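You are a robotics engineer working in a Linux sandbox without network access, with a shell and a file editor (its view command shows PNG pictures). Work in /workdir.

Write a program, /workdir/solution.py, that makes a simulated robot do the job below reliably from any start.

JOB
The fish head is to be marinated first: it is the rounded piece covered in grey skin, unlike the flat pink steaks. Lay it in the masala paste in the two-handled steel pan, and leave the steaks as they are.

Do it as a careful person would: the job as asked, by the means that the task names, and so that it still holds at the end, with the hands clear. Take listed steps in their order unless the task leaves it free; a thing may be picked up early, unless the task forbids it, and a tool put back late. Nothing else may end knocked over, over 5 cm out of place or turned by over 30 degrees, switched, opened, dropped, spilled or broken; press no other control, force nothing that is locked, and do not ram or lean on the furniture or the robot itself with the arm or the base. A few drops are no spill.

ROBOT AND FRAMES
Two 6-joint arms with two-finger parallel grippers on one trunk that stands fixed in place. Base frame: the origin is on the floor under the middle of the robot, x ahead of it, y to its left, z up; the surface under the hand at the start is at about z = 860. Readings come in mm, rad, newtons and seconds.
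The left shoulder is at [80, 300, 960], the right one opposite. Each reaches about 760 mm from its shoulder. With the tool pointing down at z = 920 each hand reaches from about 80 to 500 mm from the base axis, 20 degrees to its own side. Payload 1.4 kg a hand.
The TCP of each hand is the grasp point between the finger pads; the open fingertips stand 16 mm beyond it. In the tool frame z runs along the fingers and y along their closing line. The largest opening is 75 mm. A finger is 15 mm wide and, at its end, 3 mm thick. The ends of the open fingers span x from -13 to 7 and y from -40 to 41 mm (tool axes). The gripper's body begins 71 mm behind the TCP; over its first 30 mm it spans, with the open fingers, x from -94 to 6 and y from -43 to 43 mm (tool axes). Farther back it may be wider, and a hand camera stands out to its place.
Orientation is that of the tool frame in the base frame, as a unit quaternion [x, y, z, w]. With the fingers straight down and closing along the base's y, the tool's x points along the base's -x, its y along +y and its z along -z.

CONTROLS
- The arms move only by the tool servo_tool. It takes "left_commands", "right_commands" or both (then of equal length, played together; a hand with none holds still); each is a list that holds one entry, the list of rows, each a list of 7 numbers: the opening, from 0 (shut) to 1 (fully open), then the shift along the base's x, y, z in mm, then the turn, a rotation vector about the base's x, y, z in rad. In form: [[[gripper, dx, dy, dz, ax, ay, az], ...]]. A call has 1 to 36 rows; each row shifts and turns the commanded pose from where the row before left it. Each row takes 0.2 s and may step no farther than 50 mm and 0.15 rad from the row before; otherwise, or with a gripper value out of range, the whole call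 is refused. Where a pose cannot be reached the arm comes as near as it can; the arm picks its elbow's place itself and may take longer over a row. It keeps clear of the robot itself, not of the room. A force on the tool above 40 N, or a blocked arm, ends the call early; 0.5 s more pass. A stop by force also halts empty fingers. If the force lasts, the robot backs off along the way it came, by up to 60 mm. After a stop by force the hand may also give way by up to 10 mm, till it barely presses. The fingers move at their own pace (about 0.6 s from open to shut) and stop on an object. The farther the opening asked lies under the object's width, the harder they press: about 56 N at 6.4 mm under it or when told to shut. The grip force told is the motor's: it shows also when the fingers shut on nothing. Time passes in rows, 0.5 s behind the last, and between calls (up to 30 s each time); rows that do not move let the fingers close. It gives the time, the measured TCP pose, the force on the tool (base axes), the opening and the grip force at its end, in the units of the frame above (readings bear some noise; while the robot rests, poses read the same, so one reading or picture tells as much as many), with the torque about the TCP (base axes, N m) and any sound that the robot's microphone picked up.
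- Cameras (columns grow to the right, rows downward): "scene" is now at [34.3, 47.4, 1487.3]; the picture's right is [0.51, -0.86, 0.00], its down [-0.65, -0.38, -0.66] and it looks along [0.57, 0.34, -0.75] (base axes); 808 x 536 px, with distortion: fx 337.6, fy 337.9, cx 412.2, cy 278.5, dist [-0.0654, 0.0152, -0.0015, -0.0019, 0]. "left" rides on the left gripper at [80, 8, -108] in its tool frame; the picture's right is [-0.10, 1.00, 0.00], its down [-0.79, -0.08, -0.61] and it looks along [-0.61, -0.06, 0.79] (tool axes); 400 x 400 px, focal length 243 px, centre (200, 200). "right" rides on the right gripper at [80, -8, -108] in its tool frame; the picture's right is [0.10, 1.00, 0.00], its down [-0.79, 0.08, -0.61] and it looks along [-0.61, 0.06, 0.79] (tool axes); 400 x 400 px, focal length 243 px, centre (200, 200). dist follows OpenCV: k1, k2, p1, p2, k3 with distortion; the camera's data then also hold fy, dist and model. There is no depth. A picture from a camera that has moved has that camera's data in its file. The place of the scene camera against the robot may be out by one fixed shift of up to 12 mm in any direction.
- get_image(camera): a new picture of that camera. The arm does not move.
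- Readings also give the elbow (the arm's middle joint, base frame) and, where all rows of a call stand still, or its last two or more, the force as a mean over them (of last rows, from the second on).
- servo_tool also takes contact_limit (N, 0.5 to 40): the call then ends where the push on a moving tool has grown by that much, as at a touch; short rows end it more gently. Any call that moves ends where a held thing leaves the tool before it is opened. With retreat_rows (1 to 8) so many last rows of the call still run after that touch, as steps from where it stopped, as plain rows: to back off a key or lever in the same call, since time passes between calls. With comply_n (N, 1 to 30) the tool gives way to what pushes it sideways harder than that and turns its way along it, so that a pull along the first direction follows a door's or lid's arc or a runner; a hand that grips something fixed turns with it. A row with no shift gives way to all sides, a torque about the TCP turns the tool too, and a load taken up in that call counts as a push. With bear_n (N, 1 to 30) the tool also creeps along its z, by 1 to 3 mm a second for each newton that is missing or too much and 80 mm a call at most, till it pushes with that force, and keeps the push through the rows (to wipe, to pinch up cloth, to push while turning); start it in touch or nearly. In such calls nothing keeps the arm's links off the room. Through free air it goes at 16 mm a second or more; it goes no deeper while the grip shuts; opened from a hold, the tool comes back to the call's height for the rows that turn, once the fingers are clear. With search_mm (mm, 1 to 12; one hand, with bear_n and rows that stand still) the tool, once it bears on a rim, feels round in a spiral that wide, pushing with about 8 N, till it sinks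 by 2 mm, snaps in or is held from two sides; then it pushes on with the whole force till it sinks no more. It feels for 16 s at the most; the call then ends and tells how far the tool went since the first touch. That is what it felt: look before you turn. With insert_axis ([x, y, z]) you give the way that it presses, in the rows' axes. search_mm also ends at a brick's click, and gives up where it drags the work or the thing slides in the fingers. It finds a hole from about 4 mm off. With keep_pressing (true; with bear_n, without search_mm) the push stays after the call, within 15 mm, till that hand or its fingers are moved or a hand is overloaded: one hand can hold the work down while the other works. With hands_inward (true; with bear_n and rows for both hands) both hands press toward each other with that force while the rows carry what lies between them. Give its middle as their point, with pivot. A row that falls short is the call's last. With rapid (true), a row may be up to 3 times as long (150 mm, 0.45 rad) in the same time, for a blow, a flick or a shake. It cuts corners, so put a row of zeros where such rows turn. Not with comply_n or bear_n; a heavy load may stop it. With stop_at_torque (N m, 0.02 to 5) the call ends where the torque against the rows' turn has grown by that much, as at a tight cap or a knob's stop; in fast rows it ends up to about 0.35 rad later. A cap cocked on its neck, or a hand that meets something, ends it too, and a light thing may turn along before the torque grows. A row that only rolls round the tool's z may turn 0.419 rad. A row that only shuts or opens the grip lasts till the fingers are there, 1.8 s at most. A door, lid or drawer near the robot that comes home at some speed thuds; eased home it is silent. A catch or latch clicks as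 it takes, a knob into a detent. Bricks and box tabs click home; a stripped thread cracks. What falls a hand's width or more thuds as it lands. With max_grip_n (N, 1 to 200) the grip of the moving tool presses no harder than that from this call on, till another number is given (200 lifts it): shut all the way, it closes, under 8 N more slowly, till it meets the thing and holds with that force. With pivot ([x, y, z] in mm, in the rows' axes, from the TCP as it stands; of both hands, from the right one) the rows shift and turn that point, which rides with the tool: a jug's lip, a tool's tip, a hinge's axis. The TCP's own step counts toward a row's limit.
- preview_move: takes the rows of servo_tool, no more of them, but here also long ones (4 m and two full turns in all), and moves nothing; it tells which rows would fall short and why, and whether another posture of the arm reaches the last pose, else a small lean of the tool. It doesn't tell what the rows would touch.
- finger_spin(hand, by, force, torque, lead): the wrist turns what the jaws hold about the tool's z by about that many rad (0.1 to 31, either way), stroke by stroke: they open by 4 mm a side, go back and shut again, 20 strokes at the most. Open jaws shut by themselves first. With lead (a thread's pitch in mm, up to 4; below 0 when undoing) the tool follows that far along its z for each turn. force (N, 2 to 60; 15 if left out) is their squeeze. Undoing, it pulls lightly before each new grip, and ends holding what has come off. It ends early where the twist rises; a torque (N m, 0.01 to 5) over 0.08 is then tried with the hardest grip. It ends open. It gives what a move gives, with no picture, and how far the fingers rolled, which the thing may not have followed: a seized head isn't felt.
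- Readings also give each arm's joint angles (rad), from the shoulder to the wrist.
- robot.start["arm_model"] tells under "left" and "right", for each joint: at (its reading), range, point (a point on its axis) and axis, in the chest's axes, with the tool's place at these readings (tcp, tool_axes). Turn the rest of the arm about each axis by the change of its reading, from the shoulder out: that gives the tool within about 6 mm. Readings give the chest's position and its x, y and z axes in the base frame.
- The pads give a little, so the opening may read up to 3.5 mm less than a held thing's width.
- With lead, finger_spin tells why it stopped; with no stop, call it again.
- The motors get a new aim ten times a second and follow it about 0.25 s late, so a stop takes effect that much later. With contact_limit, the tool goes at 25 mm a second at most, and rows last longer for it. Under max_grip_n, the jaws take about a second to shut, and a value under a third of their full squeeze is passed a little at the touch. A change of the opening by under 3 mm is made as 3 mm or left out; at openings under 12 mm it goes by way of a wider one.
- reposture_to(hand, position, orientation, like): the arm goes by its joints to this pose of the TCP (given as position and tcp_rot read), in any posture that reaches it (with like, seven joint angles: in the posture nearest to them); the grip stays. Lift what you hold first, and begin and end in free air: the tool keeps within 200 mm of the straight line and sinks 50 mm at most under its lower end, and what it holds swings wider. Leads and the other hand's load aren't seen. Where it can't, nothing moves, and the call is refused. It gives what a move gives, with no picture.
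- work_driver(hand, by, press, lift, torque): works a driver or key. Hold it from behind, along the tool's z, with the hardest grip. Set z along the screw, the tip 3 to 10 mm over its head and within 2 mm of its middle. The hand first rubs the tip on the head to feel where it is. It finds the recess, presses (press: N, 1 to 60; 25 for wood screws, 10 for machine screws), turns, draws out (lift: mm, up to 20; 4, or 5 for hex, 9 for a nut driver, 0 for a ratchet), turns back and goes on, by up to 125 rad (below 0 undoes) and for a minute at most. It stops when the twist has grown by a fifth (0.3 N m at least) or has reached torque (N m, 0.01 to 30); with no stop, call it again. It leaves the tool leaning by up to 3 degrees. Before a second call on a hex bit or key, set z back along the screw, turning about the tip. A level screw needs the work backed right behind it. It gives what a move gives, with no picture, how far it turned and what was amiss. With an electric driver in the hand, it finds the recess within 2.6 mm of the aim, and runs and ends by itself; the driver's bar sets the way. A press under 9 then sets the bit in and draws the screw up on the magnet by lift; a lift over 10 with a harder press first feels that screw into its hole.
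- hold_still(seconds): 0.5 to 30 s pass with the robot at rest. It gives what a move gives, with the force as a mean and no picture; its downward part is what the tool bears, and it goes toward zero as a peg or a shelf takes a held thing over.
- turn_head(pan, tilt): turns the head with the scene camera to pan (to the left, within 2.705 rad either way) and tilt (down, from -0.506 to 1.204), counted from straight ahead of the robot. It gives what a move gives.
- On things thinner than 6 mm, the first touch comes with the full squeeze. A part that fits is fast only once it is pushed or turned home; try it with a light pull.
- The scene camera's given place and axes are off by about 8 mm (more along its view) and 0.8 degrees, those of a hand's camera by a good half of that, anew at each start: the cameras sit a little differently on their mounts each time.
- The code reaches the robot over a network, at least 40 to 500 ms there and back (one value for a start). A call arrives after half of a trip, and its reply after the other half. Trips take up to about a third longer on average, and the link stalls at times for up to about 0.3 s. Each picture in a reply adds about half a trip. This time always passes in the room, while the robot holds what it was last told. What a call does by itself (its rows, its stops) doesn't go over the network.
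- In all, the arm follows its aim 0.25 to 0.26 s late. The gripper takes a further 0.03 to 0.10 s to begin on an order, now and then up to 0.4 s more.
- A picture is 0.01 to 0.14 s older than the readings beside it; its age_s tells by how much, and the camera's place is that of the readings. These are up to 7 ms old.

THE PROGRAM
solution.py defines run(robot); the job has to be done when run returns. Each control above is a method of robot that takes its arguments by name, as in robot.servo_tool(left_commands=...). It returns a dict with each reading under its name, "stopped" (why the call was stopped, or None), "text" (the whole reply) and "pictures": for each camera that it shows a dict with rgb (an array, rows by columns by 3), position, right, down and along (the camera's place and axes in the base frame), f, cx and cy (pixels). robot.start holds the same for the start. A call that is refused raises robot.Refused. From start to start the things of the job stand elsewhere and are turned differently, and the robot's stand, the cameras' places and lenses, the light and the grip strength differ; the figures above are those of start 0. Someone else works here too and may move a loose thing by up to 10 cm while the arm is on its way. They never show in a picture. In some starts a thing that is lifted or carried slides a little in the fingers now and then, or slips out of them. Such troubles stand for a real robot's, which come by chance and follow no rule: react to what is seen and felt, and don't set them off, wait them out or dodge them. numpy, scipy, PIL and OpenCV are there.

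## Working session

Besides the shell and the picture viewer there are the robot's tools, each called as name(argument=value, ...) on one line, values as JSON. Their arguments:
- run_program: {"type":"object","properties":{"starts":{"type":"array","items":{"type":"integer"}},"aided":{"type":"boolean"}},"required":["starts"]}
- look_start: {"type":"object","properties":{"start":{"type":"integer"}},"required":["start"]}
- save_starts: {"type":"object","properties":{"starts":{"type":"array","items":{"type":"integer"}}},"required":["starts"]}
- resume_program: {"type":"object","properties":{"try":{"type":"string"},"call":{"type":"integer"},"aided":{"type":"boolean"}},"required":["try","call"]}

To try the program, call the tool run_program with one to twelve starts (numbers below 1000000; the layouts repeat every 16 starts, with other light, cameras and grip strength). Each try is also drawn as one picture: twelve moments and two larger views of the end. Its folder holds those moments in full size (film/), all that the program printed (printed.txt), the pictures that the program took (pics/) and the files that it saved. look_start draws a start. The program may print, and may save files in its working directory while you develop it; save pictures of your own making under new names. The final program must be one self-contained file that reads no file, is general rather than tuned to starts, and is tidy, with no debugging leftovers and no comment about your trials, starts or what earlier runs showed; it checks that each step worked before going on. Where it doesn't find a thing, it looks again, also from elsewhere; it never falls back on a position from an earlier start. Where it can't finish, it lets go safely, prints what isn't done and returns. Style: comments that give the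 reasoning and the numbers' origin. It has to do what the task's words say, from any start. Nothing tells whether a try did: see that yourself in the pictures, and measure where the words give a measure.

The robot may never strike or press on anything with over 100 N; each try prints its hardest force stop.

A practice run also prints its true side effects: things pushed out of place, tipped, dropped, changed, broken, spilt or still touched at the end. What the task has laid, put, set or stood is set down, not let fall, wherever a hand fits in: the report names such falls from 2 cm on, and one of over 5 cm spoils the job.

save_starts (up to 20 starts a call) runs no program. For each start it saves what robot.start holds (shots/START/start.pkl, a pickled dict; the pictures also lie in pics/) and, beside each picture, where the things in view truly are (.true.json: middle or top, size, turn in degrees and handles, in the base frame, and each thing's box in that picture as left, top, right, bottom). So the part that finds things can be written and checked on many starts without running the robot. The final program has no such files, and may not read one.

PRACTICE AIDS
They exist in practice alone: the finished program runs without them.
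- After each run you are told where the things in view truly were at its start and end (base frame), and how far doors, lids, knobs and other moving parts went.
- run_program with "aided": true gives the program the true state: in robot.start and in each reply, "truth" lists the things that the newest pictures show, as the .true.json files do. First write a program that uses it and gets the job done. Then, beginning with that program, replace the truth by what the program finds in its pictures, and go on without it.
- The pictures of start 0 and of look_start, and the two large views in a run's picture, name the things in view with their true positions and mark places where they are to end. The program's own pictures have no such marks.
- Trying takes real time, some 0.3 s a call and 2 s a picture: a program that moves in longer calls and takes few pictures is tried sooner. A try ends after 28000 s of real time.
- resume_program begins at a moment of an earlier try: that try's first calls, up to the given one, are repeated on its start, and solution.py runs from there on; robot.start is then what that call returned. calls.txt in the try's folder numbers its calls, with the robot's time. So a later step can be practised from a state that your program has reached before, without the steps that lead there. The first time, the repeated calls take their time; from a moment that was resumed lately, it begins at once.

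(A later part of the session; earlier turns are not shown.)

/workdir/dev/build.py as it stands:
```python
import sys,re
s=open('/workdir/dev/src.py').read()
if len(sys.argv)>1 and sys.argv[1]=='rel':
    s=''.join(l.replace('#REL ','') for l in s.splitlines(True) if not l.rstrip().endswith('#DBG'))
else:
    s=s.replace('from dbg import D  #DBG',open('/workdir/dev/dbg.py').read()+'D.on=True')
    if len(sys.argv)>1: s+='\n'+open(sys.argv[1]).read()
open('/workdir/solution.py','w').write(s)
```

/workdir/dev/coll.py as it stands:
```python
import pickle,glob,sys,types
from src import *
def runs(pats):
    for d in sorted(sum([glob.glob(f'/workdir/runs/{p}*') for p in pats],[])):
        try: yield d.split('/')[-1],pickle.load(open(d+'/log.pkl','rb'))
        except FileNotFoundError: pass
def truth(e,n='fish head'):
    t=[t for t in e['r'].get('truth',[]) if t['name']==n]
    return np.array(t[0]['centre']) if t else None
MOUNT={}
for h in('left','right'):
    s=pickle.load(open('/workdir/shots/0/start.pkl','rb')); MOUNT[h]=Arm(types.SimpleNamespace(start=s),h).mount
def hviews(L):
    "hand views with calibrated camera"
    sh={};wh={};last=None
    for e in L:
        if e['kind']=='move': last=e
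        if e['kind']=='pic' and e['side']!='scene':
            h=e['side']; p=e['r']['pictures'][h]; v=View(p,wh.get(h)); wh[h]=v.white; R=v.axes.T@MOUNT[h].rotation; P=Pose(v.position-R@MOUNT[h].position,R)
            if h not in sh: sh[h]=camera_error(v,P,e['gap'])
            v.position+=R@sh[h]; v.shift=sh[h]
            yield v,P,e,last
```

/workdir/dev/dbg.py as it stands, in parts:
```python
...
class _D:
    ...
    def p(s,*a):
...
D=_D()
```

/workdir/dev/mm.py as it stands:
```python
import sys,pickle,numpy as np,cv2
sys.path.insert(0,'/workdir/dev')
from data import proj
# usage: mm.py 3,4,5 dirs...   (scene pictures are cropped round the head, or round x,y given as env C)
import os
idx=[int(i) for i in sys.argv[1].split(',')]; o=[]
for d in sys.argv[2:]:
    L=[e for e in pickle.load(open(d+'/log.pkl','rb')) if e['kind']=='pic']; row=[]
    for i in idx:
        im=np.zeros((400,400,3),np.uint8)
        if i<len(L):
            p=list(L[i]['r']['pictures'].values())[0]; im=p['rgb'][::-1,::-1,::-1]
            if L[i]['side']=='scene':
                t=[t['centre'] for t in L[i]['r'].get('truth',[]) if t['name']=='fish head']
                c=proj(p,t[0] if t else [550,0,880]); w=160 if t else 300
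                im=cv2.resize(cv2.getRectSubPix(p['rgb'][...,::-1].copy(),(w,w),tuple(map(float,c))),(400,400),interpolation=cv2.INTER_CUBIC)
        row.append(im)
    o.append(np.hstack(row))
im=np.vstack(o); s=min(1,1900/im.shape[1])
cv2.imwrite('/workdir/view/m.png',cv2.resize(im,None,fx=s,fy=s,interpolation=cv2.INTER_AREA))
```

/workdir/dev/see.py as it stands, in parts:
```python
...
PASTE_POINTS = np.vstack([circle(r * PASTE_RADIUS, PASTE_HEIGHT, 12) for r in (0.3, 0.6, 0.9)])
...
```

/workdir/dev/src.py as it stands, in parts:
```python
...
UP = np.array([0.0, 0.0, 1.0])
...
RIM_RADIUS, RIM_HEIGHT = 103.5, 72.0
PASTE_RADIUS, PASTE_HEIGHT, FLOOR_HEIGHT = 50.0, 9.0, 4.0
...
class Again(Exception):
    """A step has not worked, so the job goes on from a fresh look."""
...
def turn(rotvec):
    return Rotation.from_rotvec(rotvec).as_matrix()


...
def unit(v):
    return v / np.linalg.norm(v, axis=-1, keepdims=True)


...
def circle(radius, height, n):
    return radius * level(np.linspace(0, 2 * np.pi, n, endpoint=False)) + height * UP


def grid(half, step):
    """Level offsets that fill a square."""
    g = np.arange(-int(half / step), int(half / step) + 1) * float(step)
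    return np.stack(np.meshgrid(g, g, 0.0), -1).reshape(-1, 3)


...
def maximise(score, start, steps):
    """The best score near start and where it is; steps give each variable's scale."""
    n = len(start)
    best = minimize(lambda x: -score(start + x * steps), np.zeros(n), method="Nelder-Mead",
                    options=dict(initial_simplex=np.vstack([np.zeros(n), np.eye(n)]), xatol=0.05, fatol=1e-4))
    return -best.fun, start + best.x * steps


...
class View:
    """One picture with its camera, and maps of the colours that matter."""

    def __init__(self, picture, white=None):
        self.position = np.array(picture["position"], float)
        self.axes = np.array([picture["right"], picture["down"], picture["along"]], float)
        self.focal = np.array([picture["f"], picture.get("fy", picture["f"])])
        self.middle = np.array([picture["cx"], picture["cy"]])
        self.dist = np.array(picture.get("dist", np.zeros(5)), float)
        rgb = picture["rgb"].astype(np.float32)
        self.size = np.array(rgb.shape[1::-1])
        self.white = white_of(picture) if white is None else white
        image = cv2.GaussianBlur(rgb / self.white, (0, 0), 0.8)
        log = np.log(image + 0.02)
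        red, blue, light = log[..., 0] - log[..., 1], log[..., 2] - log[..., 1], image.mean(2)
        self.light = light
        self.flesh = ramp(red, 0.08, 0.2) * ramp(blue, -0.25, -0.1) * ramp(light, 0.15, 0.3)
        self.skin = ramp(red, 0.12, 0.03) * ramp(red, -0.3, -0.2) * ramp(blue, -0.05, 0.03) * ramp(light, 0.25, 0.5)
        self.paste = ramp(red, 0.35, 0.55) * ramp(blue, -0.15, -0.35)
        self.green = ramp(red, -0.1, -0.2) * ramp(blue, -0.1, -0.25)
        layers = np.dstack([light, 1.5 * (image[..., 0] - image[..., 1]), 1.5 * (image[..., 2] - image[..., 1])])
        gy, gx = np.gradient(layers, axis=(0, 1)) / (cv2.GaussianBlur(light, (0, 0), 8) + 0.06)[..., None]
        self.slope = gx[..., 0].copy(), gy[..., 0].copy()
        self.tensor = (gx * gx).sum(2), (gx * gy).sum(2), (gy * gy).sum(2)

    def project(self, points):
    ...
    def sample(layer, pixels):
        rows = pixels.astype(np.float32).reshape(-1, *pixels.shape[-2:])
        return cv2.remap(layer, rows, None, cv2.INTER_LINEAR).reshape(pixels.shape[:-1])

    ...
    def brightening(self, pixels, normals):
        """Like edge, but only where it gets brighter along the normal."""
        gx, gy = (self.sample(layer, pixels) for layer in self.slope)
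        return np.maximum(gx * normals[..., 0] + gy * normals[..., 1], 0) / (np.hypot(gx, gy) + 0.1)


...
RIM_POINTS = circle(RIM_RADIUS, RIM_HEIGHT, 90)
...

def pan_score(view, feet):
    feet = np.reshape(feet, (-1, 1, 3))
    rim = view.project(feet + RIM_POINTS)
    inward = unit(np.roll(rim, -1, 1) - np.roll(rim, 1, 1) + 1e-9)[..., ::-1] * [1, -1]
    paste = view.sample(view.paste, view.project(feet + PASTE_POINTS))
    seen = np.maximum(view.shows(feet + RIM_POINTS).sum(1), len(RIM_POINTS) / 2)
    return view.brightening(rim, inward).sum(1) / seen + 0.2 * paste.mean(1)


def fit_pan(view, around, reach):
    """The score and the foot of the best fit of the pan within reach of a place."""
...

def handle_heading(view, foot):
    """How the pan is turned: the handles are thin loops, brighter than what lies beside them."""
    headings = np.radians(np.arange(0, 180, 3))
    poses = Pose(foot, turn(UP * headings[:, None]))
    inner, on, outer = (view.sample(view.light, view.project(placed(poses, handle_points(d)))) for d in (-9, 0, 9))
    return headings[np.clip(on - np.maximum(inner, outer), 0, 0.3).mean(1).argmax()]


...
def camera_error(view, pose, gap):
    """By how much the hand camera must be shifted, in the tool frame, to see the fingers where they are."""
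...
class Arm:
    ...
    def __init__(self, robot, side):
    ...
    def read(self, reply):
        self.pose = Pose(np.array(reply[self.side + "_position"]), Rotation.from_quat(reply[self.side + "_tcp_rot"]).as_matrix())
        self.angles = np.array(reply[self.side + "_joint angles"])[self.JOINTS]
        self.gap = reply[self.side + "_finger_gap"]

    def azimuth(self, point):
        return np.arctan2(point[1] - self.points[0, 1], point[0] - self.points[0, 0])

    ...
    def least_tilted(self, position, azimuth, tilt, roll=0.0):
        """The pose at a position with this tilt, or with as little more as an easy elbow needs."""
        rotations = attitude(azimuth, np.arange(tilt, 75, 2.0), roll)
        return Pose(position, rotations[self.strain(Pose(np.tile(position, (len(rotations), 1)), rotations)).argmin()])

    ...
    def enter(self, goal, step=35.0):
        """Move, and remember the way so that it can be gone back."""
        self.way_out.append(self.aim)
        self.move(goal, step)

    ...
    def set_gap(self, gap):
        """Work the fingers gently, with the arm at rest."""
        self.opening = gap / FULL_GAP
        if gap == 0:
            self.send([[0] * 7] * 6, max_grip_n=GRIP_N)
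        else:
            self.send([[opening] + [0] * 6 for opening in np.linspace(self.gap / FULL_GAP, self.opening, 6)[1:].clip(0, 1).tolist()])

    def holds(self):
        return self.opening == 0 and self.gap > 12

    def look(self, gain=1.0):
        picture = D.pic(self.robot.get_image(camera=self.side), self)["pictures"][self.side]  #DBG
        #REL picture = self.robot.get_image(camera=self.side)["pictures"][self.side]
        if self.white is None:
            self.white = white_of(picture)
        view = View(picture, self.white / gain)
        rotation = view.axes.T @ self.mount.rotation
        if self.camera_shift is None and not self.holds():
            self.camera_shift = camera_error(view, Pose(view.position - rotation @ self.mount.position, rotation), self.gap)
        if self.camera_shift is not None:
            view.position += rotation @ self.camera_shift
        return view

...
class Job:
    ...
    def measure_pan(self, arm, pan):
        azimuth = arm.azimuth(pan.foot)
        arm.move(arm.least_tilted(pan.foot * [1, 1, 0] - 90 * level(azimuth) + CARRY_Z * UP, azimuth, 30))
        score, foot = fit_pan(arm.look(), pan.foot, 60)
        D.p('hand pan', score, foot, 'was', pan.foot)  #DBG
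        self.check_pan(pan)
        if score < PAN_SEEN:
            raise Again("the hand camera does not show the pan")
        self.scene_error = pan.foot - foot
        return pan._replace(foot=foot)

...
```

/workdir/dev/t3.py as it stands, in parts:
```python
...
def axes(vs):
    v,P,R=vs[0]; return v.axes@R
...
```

run_program(starts=[77,84,72,65], aided=true)

```text
start 77: the program ran to its end; ended at 155 s after 78 calls; force stops 0; side effects: none; picture: runs/015_start77/film.png
truly, at the start (base frame, mm): fish head middle [757.0, 105.0, 877.0]; kadai top [452.0, 64.0, 864.0], turned 22.0 degrees; kadai pan middle [452.0, 64.0, 907.0], turned 22.0 degrees; cumin cup middle [663.0, -349.0, 885.0], turned -90.0 degrees; mustard cup middle [702.0, -301.0, 885.0], turned -90.0 degrees; chilli cup middle [724.0, -359.0, 885.0], turned -90.0 degrees; round spice box middle [724.0, -359.0, 890.0], turned -90.0 degrees; coriander cup middle [763.0, -311.0, 885.0], turned -90.0 degrees; black pepper cup middle [746.0, -417.0, 884.0], turned -90.0 degrees; bag of flour middle [561.0, 184.0, 568.0], turned -90.0 degrees; turmeric cup middle [785.0, -369.0, 885.0], turned -90.0 degrees; spice spoon middle [787.0, -381.0, 907.0], turned -110.0 degrees; top counter unit drawer middle [571.0, 635.0, 736.0], slid to 0.0 (shut 0.0, open 475.0); spice box lid middle [676.0, -601.0, 874.0], turned -90.0 degrees; semolina plate middle [765.0, 530.0, 873.0], turned -90.0 degrees
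truly, at the end (base frame, mm): fish head middle [446.0, 63.0, 878.0]; kadai top [452.0, 64.0, 864.0], turned 22.0 degrees; kadai pan middle [452.0, 64.0, 907.0], turned 22.0 degrees; cumin cup middle [663.0, -349.0, 885.0], turned -90.0 degrees; garam masala cup middle [685.0, -408.0, 885.0], turned -90.0 degrees; mustard cup middle [702.0, -301.0, 885.0], turned -90.0 degrees; chilli cup middle [724.0, -359.0, 885.0], turned -90.0 degrees; round spice box middle [724.0, -359.0, 890.0], turned -90.0 degrees
truly, parts that move: top counter unit drawer slides from 0 (shut) to 475 (open) mm: 0 at the start, 0 to 0 on the way, 0 at the end; left stove knob turns from 0 (shut) to 170 (open) degrees: 0 at the start, 0 to 0 on the way, 0 at the end; left counter cupboard door turns from 0 (shut) to 108 (open) degrees: 0 at the start, 0 to 0 on the way, 0 at the end
Looking again: the fish head lay too far off for a full grip and has been drawn nearer.
Done: the fish head lies in the paste.

start 84: the program ran to its end; ended at 167 s after 79 calls; force stops 0; side effects: none; picture: runs/015_start84/film.png
truly, at the start (base frame, mm): fish head middle [757.0, 105.0, 877.0]; kadai top [460.0, -27.0, 864.0], turned -93.0 degrees; cumin cup middle [663.0, -349.0, 885.0], turned -90.0 degrees; kadai pan middle [460.0, -27.0, 907.0], turned -93.0 degrees; mustard cup middle [702.0, -301.0, 885.0], turned -90.0 degrees; chilli cup middle [724.0, -359.0, 885.0], turned -90.0 degrees; round spice box middle [724.0, -359.0, 890.0], turned -90.0 degrees; coriander cup middle [763.0, -311.0, 885.0], turned -90.0 degrees; black pepper cup middle [746.0, -417.0, 884.0], turned -90.0 degrees; bag of flour middle [561.0, 184.0, 568.0], turned -90.0 degrees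; turmeric cup middle [785.0, -369.0, 885.0], turned -90.0 degrees; spice spoon middle [787.0, -381.0, 907.0], turned -110.0 degrees; top counter unit drawer middle [571.0, 635.0, 736.0], slid to 0.0 (shut 0.0, open 475.0); spice box lid middle [676.0, -601.0, 874.0], turned -90.0 degrees; semolina plate middle [765.0, 530.0, 873.0], turned -90.0 degrees
truly, at the end (base frame, mm): fish head middle [455.0, -19.0, 878.0]; kadai top [460.0, -27.0, 864.0], turned -93.0 degrees; kadai pan middle [460.0, -27.0, 907.0], turned -93.0 degrees; cumin cup middle [663.0, -349.0, 885.0], turned -90.0 degrees; garam masala cup middle [685.0, -408.0, 885.0], turned -90.0 degrees; mustard cup middle [702.0, -301.0, 885.0], turned -90.0 degrees; chilli cup middle [724.0, -359.0, 885.0], turned -90.0 degrees
truly, parts that move: top counter unit drawer slides from 0 (shut) to 475 (open) mm: 0 at the start, 0 to 0 on the way, 0 at the end; left stove knob turns from 0 (shut) to 170 (open) degrees: 0 at the start, 0 to 0 on the way, 0 at the end; right stove knob turns from 0 (shut) to 170 (open) degrees: 0 at the start, 0 to 0 on the way, 0 at the end; left counter cupboard door turns from 0 (shut) to 108 (open) degrees: 0 at the start, 0 to 0 on the way, 0 at the end
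Looking again: the fish head lay too far off for a full grip and has been drawn nearer.
Done: the fish head lies in the paste.

start 72: the program ran to its end; ended at 76 s after 47 calls; force stops 0; side effects: none; picture: runs/015_start72/film.png
truly, at the start (base frame, mm): fish head middle [707.0, 55.0, 877.0]; kadai top [453.0, -42.0, 864.0], turned 0.0 degrees; mustard cup middle [652.0, -351.0, 885.0], turned -90.0 degrees; kadai pan middle [453.0, -42.0, 907.0], turned 0.0 degrees; garam masala cup middle [635.0, -458.0, 885.0], turned -90.0 degrees; round spice box middle [674.0, -409.0, 890.0], turned -90.0 degrees; coriander cup middle [713.0, -361.0, 885.0], turned -90.0 degrees; black pepper cup middle [696.0, -467.0, 884.0], turned -90.0 degrees; top counter unit drawer middle [521.0, 585.0, 736.0], slid to 0.0 (shut 0.0, open 475.0); semolina plate middle [715.0, 480.0, 873.0], turned -90.0 degrees; bag of flour middle [511.0, 134.0, 568.0], turned -90.0 degrees; blue work mat middle [784.0, -133.0, 861.0], turned -90.0 degrees; second counter unit drawer middle [521.0, 585.0, 591.0], slid to 0.0 (shut 0.0, open 475.0); green leaf platter middle [822.0, 186.0, 874.0], turned -90.0 degrees
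truly, at the end (base frame, mm): fish head middle [460.0, -65.0, 878.0]; kadai top [453.0, -42.0, 864.0], turned 0.0 degrees; cumin cup middle [613.0, -399.0, 885.0], turned -90.0 degrees; kadai pan middle [453.0, -42.0, 907.0], turned 0.0 degrees; mustard cup middle [652.0, -351.0, 885.0], turned -90.0 degrees; garam masala cup middle [635.0, -458.0, 885.0], turned -90.0 degrees; chilli cup middle [674.0, -409.0, 885.0], turned -90.0 degrees; round spice box middle [674.0, -409.0, 890.0], turned -90.0 degrees; coriander cup middle [713.0, -361.0, 885.0], turned -90.0 degrees; top counter unit drawer middle [521.0, 585.0, 736.0], slid to 0.0 (shut 0.0, open 475.0); black pepper cup middle [696.0, -467.0, 884.0], turned -90.0 degrees
truly, parts that move: top counter unit drawer slides from 0 (shut) to 475 (open) mm: 0 at the start, 0 to 0 on the way, 0 at the end; second counter unit drawer slides from 0 (shut) to 475 (open) mm: 0 at the start, 0 to 0 on the way, 0 at the end; left stove knob turns from 0 (shut) to 170 (open) degrees: 0 at the start, 0 to 0 on the way, 0 at the end; right stove knob turns from 0 (shut) to 170 (open) degrees: 0 at the start, 0 to 0 on the way, 0 at the end
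Done: the fish head lies in the paste.

start 65: the program ran to its end; ended at 74 s after 47 calls; force stops 0; side effects: none; picture: runs/015_start65/film.png
truly, at the start (base frame, mm): fish head middle [707.0, -145.0, 877.0]; kadai top [384.0, -183.0, 864.0], turned 3.0 degrees; kadai pan middle [384.0, -183.0, 907.0], turned 3.0 degrees; top counter unit drawer middle [521.0, 385.0, 736.0], slid to 0.0 (shut 0.0, open 475.0); large fish steak middle [748.0, -203.0, 871.0]; blue work mat middle [784.0, -333.0, 861.0], turned -90.0 degrees; large fish steak middle [789.0, -275.0, 872.0]; steel chopping board middle [787.0, -200.0, 862.0], turned -90.0 degrees; semolina plate middle [715.0, 280.0, 873.0], turned -90.0 degrees; second counter unit drawer middle [521.0, 385.0, 591.0], slid to 0.0 (shut 0.0, open 475.0); medium fish steak middle [822.0, -220.0, 871.0]; scrap of fish skin middle [812.0, -186.0, 865.0]; small fish steak middle [806.0, -145.0, 873.0]; chilli cup middle [674.0, -609.0, 885.0], turned -90.0 degrees; round spice box middle [674.0, -609.0, 890.0], turned -90.0 degrees; teaspoon middle [690.0, 485.0, 867.0], turned -5.0 degrees
truly, at the end (base frame, mm): fish head middle [372.0, -190.0, 878.0]; kadai top [384.0, -183.0, 864.0], turned 3.0 degrees; kadai pan middle [384.0, -183.0, 907.0], turned 3.0 degrees; top counter unit drawer middle [521.0, 385.0, 736.0], slid to 0.0 (shut 0.0, open 475.0); cumin cup middle [613.0, -599.0, 885.0], turned -90.0 degrees; mustard cup middle [652.0, -551.0, 885.0], turned -90.0 degrees; semolina plate middle [715.0, 280.0, 873.0], turned -90.0 degrees
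truly, parts that move: top counter unit drawer slides from 0 (shut) to 475 (open) mm: 0 at the start, 0 to 0 on the way, 0 at the end; second counter unit drawer slides from 0 (shut) to 475 (open) mm: 0 at the start, 0 to 0 on the way, 0 at the end; left stove knob turns from 0 (shut) to 170 (open) degrees: 0 at the start, 0 to 0 on the way, 0 at the end; right stove knob turns from 0 (shut) to 170 (open) degrees: 0 at the start, 0 to 0 on the way, 0 at the end; left counter cupboard door turns from 0 (shut) to 108 (open) degrees: 0 at the start, 0 to 0 on the way, 0 at the end
Done: the fish head lies in the paste.
```

```bash
cd /workdir; python dev/sumr.py 015; grep -E "grasp|draw|hand pan|laying" runs/015_start77/log.txt; grep -A14 -m1 "^miss" runs/015_start77/log.txt | cut -c1-110;  grep -A10 -m1 "^miss" runs/015_start84/log.txt | cut -c1-110; grep -E "hand pan|laying|^head" runs/015_start72/log.txt runs/015_start65/log.txt runs/015_start84/log.txt -h; python dev/mm.py 2,9,10,12,22,23,24 runs/015_start77 runs/015_start84; cd dev; python t14.py 015
```

```text
015_start65 sc 0.84 far 0.93[704 -147 895] near 0.82 0.78 0.71 | right 5.54 weak 0.25 yaw -35 tilt 58 short 8 h 7 gap 62 room 6.26 clear 46 strain 0.11
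     miss [0.8 0.4 -0.8] [1.1 0.8 0.2] ez 16 el 0.73 gaps 38 34 34 there 0.75 hp 0.65 cov 0.00 2735  
015_start72 sc 0.88 far 0.85[705 45 904] near 0.80 0.78 0.70 | left 3.37 weak 0.25 yaw 0 tilt 58 short 8 h 7 gap 63 room 10 clear 56 strain 0
     miss [0.4 0.7 0.9] [0.7 -0.0 -1.8] ez 18 el 0.78 gaps 36 36 36 there 0.57 hp 0.61 cov 0.58 2659  
015_start77 sc 0.90 0.86 far 0.86[751 108 871] 0.76[718 115 877] near 0.80 0.73 0.65 0.74 0.72 0.61 | left 2.37 weak 0.10 yaw -10 tilt 58 short 5 h 7.79 gap 62 room 17 clear 38 strain 0
     miss [0.3 -0.4 -1.7] [0.2 0.7 -1.3] [-1.3 1.1 -1.0] ez 18 el 0.60 gaps 33 30 36 there 0.65 hp 0.79 0.80 cov 0.00 0.00 2978  Looking again: the fish head lay too far off for a full grip and has been drawn nearer.
015_start84 sc 0.92 0.94 far 0.85[754 111 873] 0.79[727 122 875] near 0.80 0.75 0.64 0.72 0.84 0.68 | left 1.72 weak 0.02 yaw 10 tilt 58 short 5 h 7.37 gap 63 room 15 clear 49 strain 0.18
     miss [1.2 -1.8 -1.1] [0.1 1.0 -1.8] [0.3 -0.2 -2.1] ez 15 el 0.57 gaps 33 33 37 there 0.64 hp 0.89 0.88 cov 0.00 0.00 3016  Looking again: the fish head lay too far off for a full grip and has been drawn nearer.
hand pan 0.79 [452 63 856] was [454 54 860]
grasp left 9.92 weak 4.57 yaw -5.00 tilt 58 short 17 h 8.88 gap 62 room 9.00 clear 28 strain 0.91
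grasp left 10 weak 6.48 yaw -5.00 tilt 58 short 20 h 8.21 gap 62 room 12 clear 28 strain 0.79
grasp left 11 weak 6.40 yaw -5.00 tilt 58 short 20 h 7.98 gap 62 room 12 clear 30 strain 0.92
grasp left 2.63 weak 0.15 yaw -5.00 tilt 58 short 5.00 h 7.98 gap 62 room 18 clear 25 strain 0.00
draw clear 57
hand pan 0.80 [452 63 856] was [454 54 860]
grasp left 2.00 weak 0.00 yaw -10 tilt 56 short 5.00 h 7.00 gap 62 room 16 clear 35 strain 0.00
grasp left 2.18 weak 0.02 yaw -10 tilt 58 short 5.00 h 7.38 gap 62 room 17 clear 38 strain 0.00
grasp left 2.37 weak 0.10 yaw -10 tilt 58 short 5.00 h 7.79 gap 62 room 17 clear 38 strain 0.00
laying left 1.48 yaw 0.00 tilt 33 roll 0.00 short 10 h 21 clear 24 lean 25
miss [0.3 -0.4 -1.7]
 pic 9 left [757 105 877] [452 64 907]
 mv l 57 [735 112 877] err [0.8 1.3 8.1] el 0.60 gap 33 F [-1.7 0.1 0.6]  
 pic 10 left [759 105 878] [452 64 907]
 mv l 60 [710 123 897] err [-0.4 -0.8 -10.2] el 0.93 gap 30 F [7.2 -1.8 -0.1]  
 pic 11 left [732 111 878] [452 64 907]
 mv l 64 [710 123 897] err [-0.4 -1.2 -10.6] el 0.93 gap 62 F [-0.2 -0.3 -0.3]  
 pic 12 left [731 111 878] [452 64 907]
 mv l 66 [690 131 937] err [-1.3 -1.9 -14.2] el 0.84 gap 62 F [2.9 -0.8 -0.8]  
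 mv l 69 [646 146 990] err [0.9 -3.3 -14.0] el 0.81 gap 62 F [0.9 -1.1 -1.5]  
 mv l 71 [586 154 1033] err [3.5 1.0 -10.9] el 0.82 gap 62 F [1.5 0.4 -0.4]  
 mv l 74 [300 330 1020] err [4.2 -0.9 0.5] el 1.80 gap 62 F [-0.2 -0.6 -1.1]  
 mv r 76 [300 -330 1020] err [1.8 0.3 1.1] el 1.80 gap 75 F [0.3 0.6 0.6]  
 pic 13 scene [731 111 878] [452 64 907]
scene pan 1.05 [440 52 879] cover 0.00
miss [1.2 -1.8 -1.1]
 pic 9 left [757 105 877] [460 -27.0 907]
 mv l 60 [736 112 878] err [2.0 1.8 6.2] el 0.57 gap 33 F [-3.3 0.5 0.7]  
 pic 10 left [759 107 878] [460 -27.0 907]
 mv l 64 [712 123 897] err [-0.5 -0.1 -10.0] el 0.92 gap 33 F [7.8 -1.9 -1.0]  
 pic 11 left [732 114 878] [460 -27.0 907]
 mv l 68 [712 123 897] err [-0.8 -1.1 -10.3] el 0.92 gap 62 F [3.0 -1.8 -0.3]  
 pic 12 left [731 114 878] [460 -27.0 907]
 mv l 71 [691 129 938] err [1.1 3.0 -11.4] el 0.80 gap 62 F [0.4 0.5 -3.0]  
 mv l 73 [643 142 992] err [3.0 1.9 -9.1] el 0.84 gap 62 F [5.2 -0.9 -1.0]  
 mv l 75 [582 152 1037] err [2.7 1.2 -9.9] el 0.82 gap 62 F [0.3 0.5 -1.3]  
hand pan 0.61 [465 -82 878] was [458 -32 860]
head 0.70 [708 53 896] 0.13
laying left 1.21 yaw 0.00 tilt 30 roll 0.00 short 0.00 h 20 clear 21 lean 28
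hand pan 0.65 [384 -186 874] was [392 -160 860]
head 0.71 [705 -144 885] 0.01
laying right 1.37 yaw 0.00 tilt 33 roll 0.00 short 0.00 h 20 clear 19 lean 25
hand pan 0.89 [464 -26.2 860] was [466 -28.0 860]
head 0.64 [757 106 876] -0.10
hand pan 0.88 [464 -26.2 859] was [466 -28.0 860]
head 0.68 [732 117 878] 0.07
laying left 1.48 yaw 0.00 tilt 33 roll 0.00 short 10 h 21 clear 24 lean 25
015 65  kin pan [3. 1. 6.] kin head [-2.  1.  8.] | hand [-4. -4.  8.] | scene [12. 18. -6.] | scene-far [-12.  -3.  12.] | scene-near [-10.  -1.   2.] headz 889.0 final gap 33.8
015 72  kin pan [  6. -10.  12.] kin head [ 1. -2. 19.] | hand [ 29. -12.   6.] | scene [ -8.  21. -12.] | scene-far [ 3.  4. 15.] | scene-near [-0. 12.  7.] headz 889.0 final gap 36.2
015 77  kin pan [-16.   2.   4.] kin head [-28.  11.  -1.] | hand [16. -3. -8.] | scene [23. -9. -4.] | scene-far [-26. -16.  -4.] | scene-near [-17.  -9.  -5.] headz 879.0 final gap 35.6
015 84  kin pan [-10.   5.   9.] kin head [-25.  12.   1.] | hand [12. -1. -9.] | scene [14. -2. -9.] | scene-far [-24.  -6. -11.] | scene-near [-17.  -7.  -8.] headz 880.0 final gap 36.6
```

View /workdir/view/m.png

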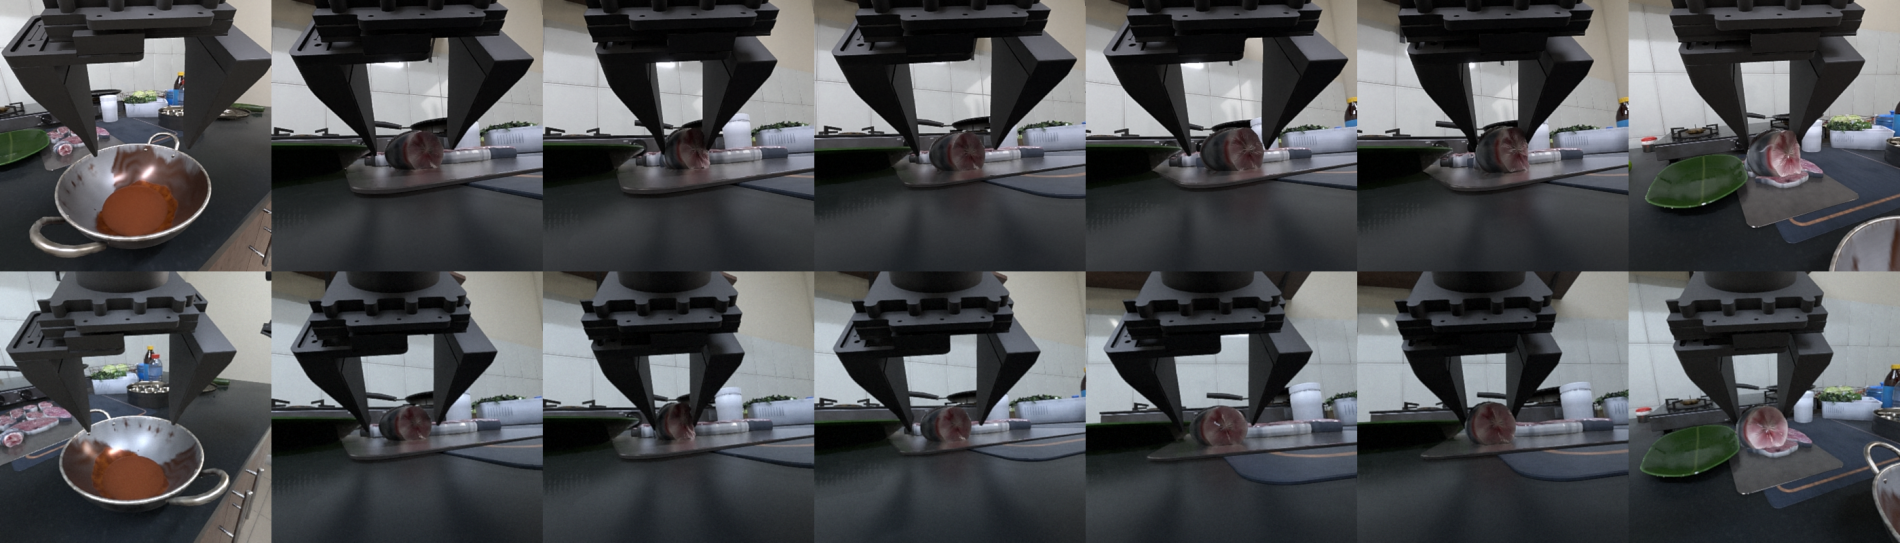

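```bash
cd /workdir/dev; cat > ovp.py <<'E'
from coll import *
import re
vec=lambda l:np.array(re.search(r'\[(.*?)\]',l).group(1).split(),float)
tiles=[]
for d,L in runs(sys.argv[1:]):
    T=open(f'../runs/{d}/log.txt').read().split('\n'); l=[l for l in T if l.startswith('hand pan')][0]
    v,P,e,last=next(hviews(L)); im=e['r']['pictures'][e['side']]['rgb']; im=cv2.resize(im,None,fx=2,fy=2,interpolation=cv2.INTER_CUBIC)
    Pt=truth(e,'kadai pan')-47*UP; print(d,l,Pt,v.shift)
    for ft,c in ((vec(l),(0,255,0)),(Pt,(255,255,0))):
        for pts in (RIM_POINTS,circle(PASTE_RADIUS,PASTE_HEIGHT,40)):
            for q in v.project(ft+pts): cv2.circle(im,tuple((q*2+0.5).round().astype(int)),1,c,-1)
    tiles.append(im[::-1,::-1,::-1][300:,100:700])
while len(tiles)%2: tiles.append(tiles[0]*0)
cv2.imwrite('../view/m.png',np.vstack([np.hstack(tiles[i:i+2]) for i in range(0,len(tiles),2)]))
E
python ovp.py 015
```

```text
015_start65 hand pan 0.65 [384 -186 874] was [392 -160 860] [ 384. -183.  860.] [-8.58723432 -0.58790993  4.66408339]
015_start72 hand pan 0.61 [465 -82 878] was [458 -32 860] [453. -42. 860.] [-8.3540492  -1.53156756 -4.55482966]
015_start77 hand pan 0.79 [452 63 856] was [454 54 860] [452.  64. 860.] [-6.5405281   5.47641646  6.90646238]
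015_start84 hand pan 0.89 [464 -26.2 860] was [466 -28.0 860] [460. -27. 860.] [-1.23408564 -3.60366978 -7.56620758]
```

View /workdir/view/m.png

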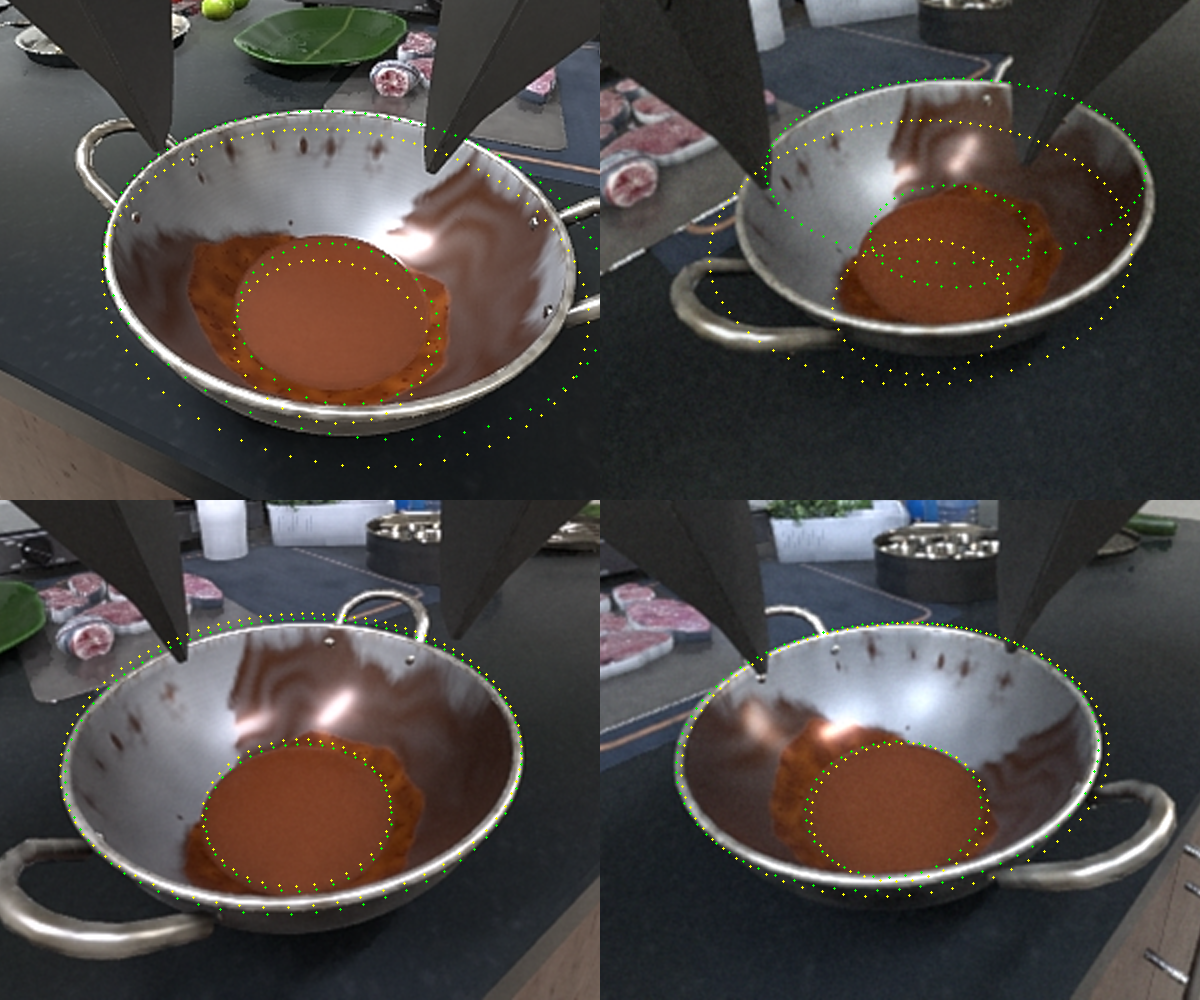

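```bash
cd /workdir/dev; python - <<'E'
s=open('src.py').read()
def rep(a,b):
    global s
    assert s.count(a)>=1,a
    s=s.replace(a,b)
rep('def __init__(self, picture, white=None):','def __init__(self, picture, white=None, blur=1.0):')
rep('(0, 0), 0.8)','(0, 0), 0.8 * blur)')
rep('gy, gx = np.gradient(layers, axis=(0, 1)) / (cv2.GaussianBlur(light, (0, 0), 8) + 0.06)[..., None]','gy, gx = np.gradient(blur * layers, axis=(0, 1)) / (cv2.GaussianBlur(light, (0, 0), 8 * blur) + 0.06)[..., None]')
rep('def look(self, gain=1.0):','def look(self, gain=1.0, blur=1.0):')
rep('''        view = View(picture, self.white / gain)
        rotation = view.axes.T @ self.mount.rotation
        if self.camera_shift is None and not self.holds():
            self.camera_shift = camera_error(view, Pose''','''        view = View(picture, self.white / gain, blur)
        rotation = view.axes.T @ self.mount.rotation
        if self.camera_shift is None and not self.holds():
            self.camera_shift = camera_error(View(picture), Pose''')
open('src.py','w').write(s)
E
cat > t18.py <<'E'
from coll import *
import re,src
np.set_printoptions(suppress=True,linewidth=200,precision=0)
vec=lambda l:np.array(re.search(r'\[(.*?)\]',l).group(1).split(),float)
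def score5(view,foot,lean):
    pts=foot+RIM_HEIGHT*UP+(RIM_POINTS-RIM_HEIGHT*UP)@turn([*lean,0]).T
    rim=view.project(pts); inward=unit(np.roll(rim,-1,0)-np.roll(rim,1,0))[...,::-1]*[1,-1]
    return view.brightening(rim,inward).mean()
for d,L in runs(sys.argv[1:]):
    T=open(f'../runs/{d}/log.txt').read().split('\n'); i=[i for i,l in enumerate(T) if l.startswith('hand pan')]
    if not i: continue
    n=int([l for l in T[:i[0]] if l.startswith(' pic')][-1].split()[1]); pe=[e for e in L if e['kind']=='pic'][n]
    v,P,e,last=[x for x in hviews(L) if x[2] is pe][0]; p=e['r']['pictures'][e['side']]; Pt=truth(e,'kadai pan')-47*UP
    a=unit((Pt-v.position)*[1,1,0]); B=np.array([a,np.cross(UP,a),UP]); o=[]
    for b in (2,3,4):
        w=View(p,v.white,b); w.position=v.position; sc,ft=fit_pan(w,Pt+[7,-11,0],60); o+=['| %.2f'%sc,B@(ft-Pt)]
        if b==3: f3=ft;w3=w
    s,x=maximise(lambda x:score5(w3,x[:3],x[3:]),np.r_[f3,0,0],np.array([2,2,2,.02,.02]))
    s,x=maximise(lambda x:score5(v,x[:3],x[3:]),x,np.array([2,2,2,.02,.02]))
    print(d[:3],d[9:],*o,'|| %.2f'%s,B@(x[:3]-Pt),np.degrees(B[:2,:2]@x[3:]).round(1))
E
python t18.py 015 014 012
```

```text
012 64 | 0.76 [ 5. -4. 13.] | 0.76 [ 4. -4. 13.] | 0.76 [ 2. -4. 16.] || 0.67 [ 8. -4. 11.] [ 0. -2.]
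012 65 | 0.68 [9. 5. 4.] | 0.70 [7. 4. 6.] | 0.72 [ 1.  2. 13.] || 0.67 [7. 3. 9.] [-3. -1.]
012 67 | 0.70 [ 4. -9.  7.] | 0.77 [  2. -10.  12.] | 0.81 [  2. -10.  12.] || 0.64 [ 5. -9.  9.] [-3. -1.]
012 69 | 0.69 [ 3. -6. 12.] | 0.74 [ 2. -6. 15.] | 0.75 [ 1. -6. 14.] || 0.63 [ 6. -5. 12.] [-2. -2.]
012 71 | 0.72 [ 2. -4. 20.] | 0.78 [ 3. -7. 19.] | 0.80 [ 3. -7. 19.] || 0.76 [ 9. -7. 14.] [-0. -2.]
012 77 | 0.83 [ 1. -1. -4.] | 0.85 [ 0. -1. -3.] | 0.84 [-1. -1. -3.] || 0.66 [-1. -1. -3.] [0. 2.]
012 78 | 0.88 [ 4. -4.  6.] | 0.86 [ 3. -4.  7.] | 0.82 [ 2. -4.  7.] || 0.66 [ 4. -4.  6.] [-0. -0.]
012 79 | 0.69 [ 0. -3. 17.] | 0.70 [ 2. -6. 16.] | 0.71 [ 1. -6. 17.] || 0.73 [ 8. -6. 11.] [ 1. -2.]
012 81 | 0.68 [8. 6. 3.] | 0.69 [6. 6. 4.] | 0.70 [6. 6. 4.] || 0.63 [7. 5. 7.] [-3. -1.]
012 84 | 0.84 [3. 4. 1.] | 0.84 [1. 4. 1.] | 0.82 [0. 4. 2.] || 0.68 [2. 3. 0.] [0. 1.]
014 69 | 0.69 [ 4. -6. 13.] | 0.74 [ 2. -6. 15.] | 0.78 [ 1. -6. 15.] || 0.65 [ 6. -5. 13.] [-2. -2.]
014 72 | 0.59 [ 22. -20.  19.] | 0.63 [  7. -11.  16.] | 0.65 [  6. -12.  17.] || 0.67 [  9. -11.  18.] [-4. -4.]
014 74 | 0.66 [ 15. -12.  10.] | 0.69 [ 12. -12.  13.] | 0.71 [ 11. -12.  14.] || 0.65 [ 15. -11.  16.] [ 2. -4.]
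015 65 | 0.75 [ 5.  4. 12.] | 0.84 [ 5.  3. 11.] | 0.86 [ 5.  3. 11.] || 0.76 [9. 4. 8.] [-2. -2.]
015 72 | 0.66 [ 34. -21.  18.] | 0.67 [ 32. -22.  19.] | 0.68 [ 31. -23.  20.] || 0.46 [ 29. -24.  14.] [ 1. -4.]
015 77 | 0.92 [ 1. -0. -4.] | 0.95 [ 0. -0. -3.] | 0.94 [-0. -1. -3.] || 0.77 [-1. -0. -3.] [-0.  2.]
015 84 | 0.96 [2. 3. 1.] | 0.96 [1. 4. 1.] | 0.95 [0. 4. 2.] || 0.76 [2. 3. 1.] [0. 1.]
```

```bash
cd /workdir/dev; cat > t19.py <<'E'
exec(open('t18.py').read().split('for d,L')[0])
for d,L in runs(['015_start72']):
    v,P,e,last=next(hviews(L)); p=e['r']['pictures'][e['side']]; Pt=truth(e,'kadai pan')-47*UP
    a=unit((Pt-v.position)*[1,1,0]); B=np.array([a,np.cross(UP,a),UP]); w=View(p,v.white,3); w.position=v.position
    s,ft=maximise(lambda x:pan_score(w,x)[0],Pt+np.array([9,-11,18])@B,np.array([2,2,4])); print(s,B@(ft-Pt))
    s,x=maximise(lambda x:score5(w,x[:3],x[3:]),np.r_[ft,0,0],np.array([2,2,2,.02,.02])); print(s,B@(x[:3]-Pt),np.degrees(B[:2,:2]@x[3:]).round(1))
    s,x=maximise(lambda x:score5(v,x[:3],x[3:]),x,np.array([2,2,2,.02,.02])); print(s,B@(x[:3]-Pt),np.degrees(B[:2,:2]@x[3:]).round(1))
    feet=Pt+[7,-11,0]+grid(60,8); feet=feet[w.sample(w.paste,w.project(feet[:,None]+PASTE_POINTS)).mean(1)>0.3]; sg=unit(feet-w.position)
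    feet=np.vstack([feet+d*sg for d in range(-32,33,8)]); sc=pan_score(w,feet)
    for i in np.argsort(-sc)[:12]: print('%.2f'%sc[i],B@(feet[i]-Pt))
E
python t19.py
```

```text
0.6097422978722713 [  8. -13.  26.]
0.7213835973642114 [  8. -11.  21.] [-4. -4.]
0.6937423165870398 [  9. -11.  19.] [-4. -4.]
0.64 [ 33. -23.  20.]
0.62 [ 28. -18.  20.]
0.61 [ 39. -24.  15.]
0.61 [ 17. -18.  21.]
0.59 [ 22. -23.  21.]
0.59 [ 45. -19.  15.]
0.59 [ 38. -18.  20.]
0.57 [ 50. -24.  15.]
0.54 [ 28. -24.  15.]
0.54 [ 34. -19.  15.]
0.54 [ 45. -29.  15.]
0.54 [ 57. -25.  10.]
```

```bash
cd /workdir/dev; python - <<'E'
s=open('src.py').read()
a=s.index('def pan_score'); b=s.index('def handle_heading')
s=s[:a]+'''def pan_score(view, feet, lean=(0, 0)):
    feet, spin = np.reshape(feet, (-1, 1, 3)), turn([*lean, 0])
    rim = view.project(feet + RIM_POINTS @ spin.T)
    inward = unit(np.roll(rim, -1, 1) - np.roll(rim, 1, 1) + 1e-9)[..., ::-1] * [1, -1]
    paste = view.sample(view.paste, view.project(feet + PASTE_POINTS))
    return view.brightening(rim, inward).mean(1) + 0.2 * paste.mean(1)


def fit_pan(view, around, reach, lean=0.0):
    """The score and the foot of the best fit of the pan within reach of a place."""
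    feet = around + grid(reach, 8)
    paste = view.sample(view.paste, view.project(feet[:, None] + PASTE_POINTS)).mean(1)
    feet = feet[np.argsort(-paste)[:1000]]
    feet = np.vstack([feet + d * unit(feet - view.position) for d in range(-32, 33, 8)])
    rough = []
    for leaning in sorted(set(product((-lean, 0.0, lean), repeat=2))):
        scores = pan_score(view, feet, leaning)
        rough += [(scores[i], np.r_[feet[i], leaning]) for i in np.argsort(-scores)[:6]]
    score, x = max((maximise(lambda x: pan_score(view, x[:3], x[3:])[0], start, np.array([2, 2, 4, lean / 3, lean / 3]))
                    for _, start in sorted(rough, key=lambda fit: -fit[0])[:8]), key=lambda fit: fit[0])
    D.p('lean', np.degrees(x[3:]))  #DBG
    return score, x[:3]


'''+s[b:]
s=s.replace("score, foot = fit_pan(arm.look(), pan.foot, 60)","score, foot = fit_pan(arm.look(blur=3), pan.foot, 60, lean=0.06)")
open('src.py','w').write(s)
E
cat > t20.py <<'E'
exec(open('t18.py').read().split('for d,L')[0])
import time
for d,L in runs(sys.argv[1:]):
    T=open(f'../runs/{d}/log.txt').read().split('\n'); i=[i for i,l in enumerate(T) if l.startswith('hand pan')]
    if not i: continue
    n=int([l for l in T[:i[0]] if l.startswith(' pic')][-1].split()[1]); pe=[e for e in L if e['kind']=='pic'][n]
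    v,P,e,last=[x for x in hviews(L) if x[2] is pe][0]; p=e['r']['pictures'][e['side']]; Pt=truth(e,'kadai pan')-47*UP
    a=unit((Pt-v.position)*[1,1,0]); B=np.array([a,np.cross(UP,a),UP]); o=[]
    for b in (2,3):
        t=time.time(); w=View(p,v.white,b); w.position=v.position; sc,ft=fit_pan(w,Pt+[7,-11,0],60,0.06); o+=['| %.2f'%sc,B@(ft-Pt),'%.1f'%(time.time()-t)]
    S=[x for x in L if x['kind']=='pic' and x['side']=='scene']
    for e in (S[0],S[-1]):
        t=time.time(); sc,ft=fit_pan(View(e['r']['pictures']['scene']),np.array([550,0,860.]),600); o+=['| %.2f'%sc,ft-Pt,'%.1f'%(time.time()-t)]
    print(d[:3],d[9:],*o)
E
python t20.py 015 014 012_start6 012_start8
```

```text
012 64 | 0.89 [10. -4. 12.] 1.4 | 0.88 [10. -4. 13.] 1.2 | 1.02 [5. 7. 7.] 2.1 | 0.94 [5. 7. 7.] 1.1
012 65 | 0.88 [10. -0.  9.] 1.5 | 0.88 [10.  0. 10.] 1.6 | 1.04 [ 1. 26. 12.] 1.5 | 0.94 [ 1. 26. 12.] 1.2
012 67 | 0.88 [  7. -13.  10.] 1.1 | 0.88 [  6. -13.  10.] 1.1 | 1.04 [ 5.  3. 16.] 1.6 | 0.94 [ 6.  3. 16.] 1.3
012 69 | 0.86 [ 9. -8. 13.] 1.2 | 0.85 [ 8. -7. 14.] 1.0 | 1.02 [ 2.  2. 11.] 1.4 | 0.93 [ 2.  2. 12.] 1.0
012 81 | 0.83 [8. 2. 7.] 1.4 | 0.82 [7. 2. 8.] 1.3 | 1.04 [-10.  19.  26.] 1.6 | 0.95 [-11.  19.  27.] 1.2
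012 84 | 0.86 [-1.  4.  1.] 1.1 | 0.86 [-3.  4.  2.] 1.2 | 1.01 [ 2. -1.  5.] 1.5 | 0.90 [ 2. -1.  6.] 0.9
014 69 | 0.88 [ 8. -8. 13.] 1.0 | 0.88 [ 8. -8. 14.] 1.0 | 1.02 [ 2.  2. 11.] 1.2 | 0.93 [ 2.  2. 11.] 1.0
014 72 | 0.91 [ 14. -16.  19.] 1.0 | 0.90 [ 13. -16.  19.] 1.2 | 0.99 [-0. 10.  7.] 1.3 | 0.89 [-0. 10.  8.] 0.8
014 74 | 0.89 [21. -8. 16.] 1.0 | 0.89 [20. -9. 16.] 0.9 | 1.01 [11. -3.  1.] 1.2 | 0.92 [11. -3.  1.] 0.8
015 65 | 0.98 [11.  2.  8.] 1.1 | 0.96 [11.  2.  9.] 1.0 | 1.04 [ 1. 26. 11.] 1.1 | 0.94 [ 1. 26. 12.] 0.9
015 72 | 0.92 [ 14. -16.  20.] 1.0 | 0.91 [ 13. -15.  21.] 1.0 | 0.99 [-1. 10.  8.] 1.2 | 0.89 [-1. 10.  8.] 0.9
015 77 | 0.99 [-3. -1. -3.] 1.0 | 0.97 [-3. -1. -2.] 1.0 | 1.05 [-12. -12.  19.] 1.3 | 0.94 [-12. -12.  19.] 0.8
015 84 | 0.98 [-0.  4.  1.] 1.2 | 0.98 [-1.  4.  2.] 1.0 | 1.01 [ 3. -1.  5.] 1.8 | 0.91 [ 2. -1.  5.] 1.4
```

```bash
cd /workdir/dev; cat > x_drop.py <<'E'
_lay = Job.lay
def lay(self, pan):
    if getattr(self, 'dropped', False): return _lay(self, pan)
    self.dropped = True
    rng = np.random.default_rng(int(abs(sum(self.robot.start['left_position']) * 10 + self.robot.start['pictures']['scene']['f'] * 100)))
    arm = self.load.arm; w = self.load.way_in; k = rng.integers(0, 2); f = rng.uniform()
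    a, b = w[k], w[k + 1]
    p = a.position + f * (b.position - a.position) + [0, rng.uniform(-40, 10) * (1 if arm.side == 'left' else -1), 0]
    az = arm.azimuth(p)
    arm.enter(arm.least_tilted(p, az, rng.uniform(25, 60), rng.uniform(-50, 50)))
    D.p('DROP', p)
    arm.set_gap(60)
    raise Again('dropped on purpose')
Job.lay = lay
ATTEMPTS = 4
E
python build.py x_drop.py
```

```text
(no output)
```

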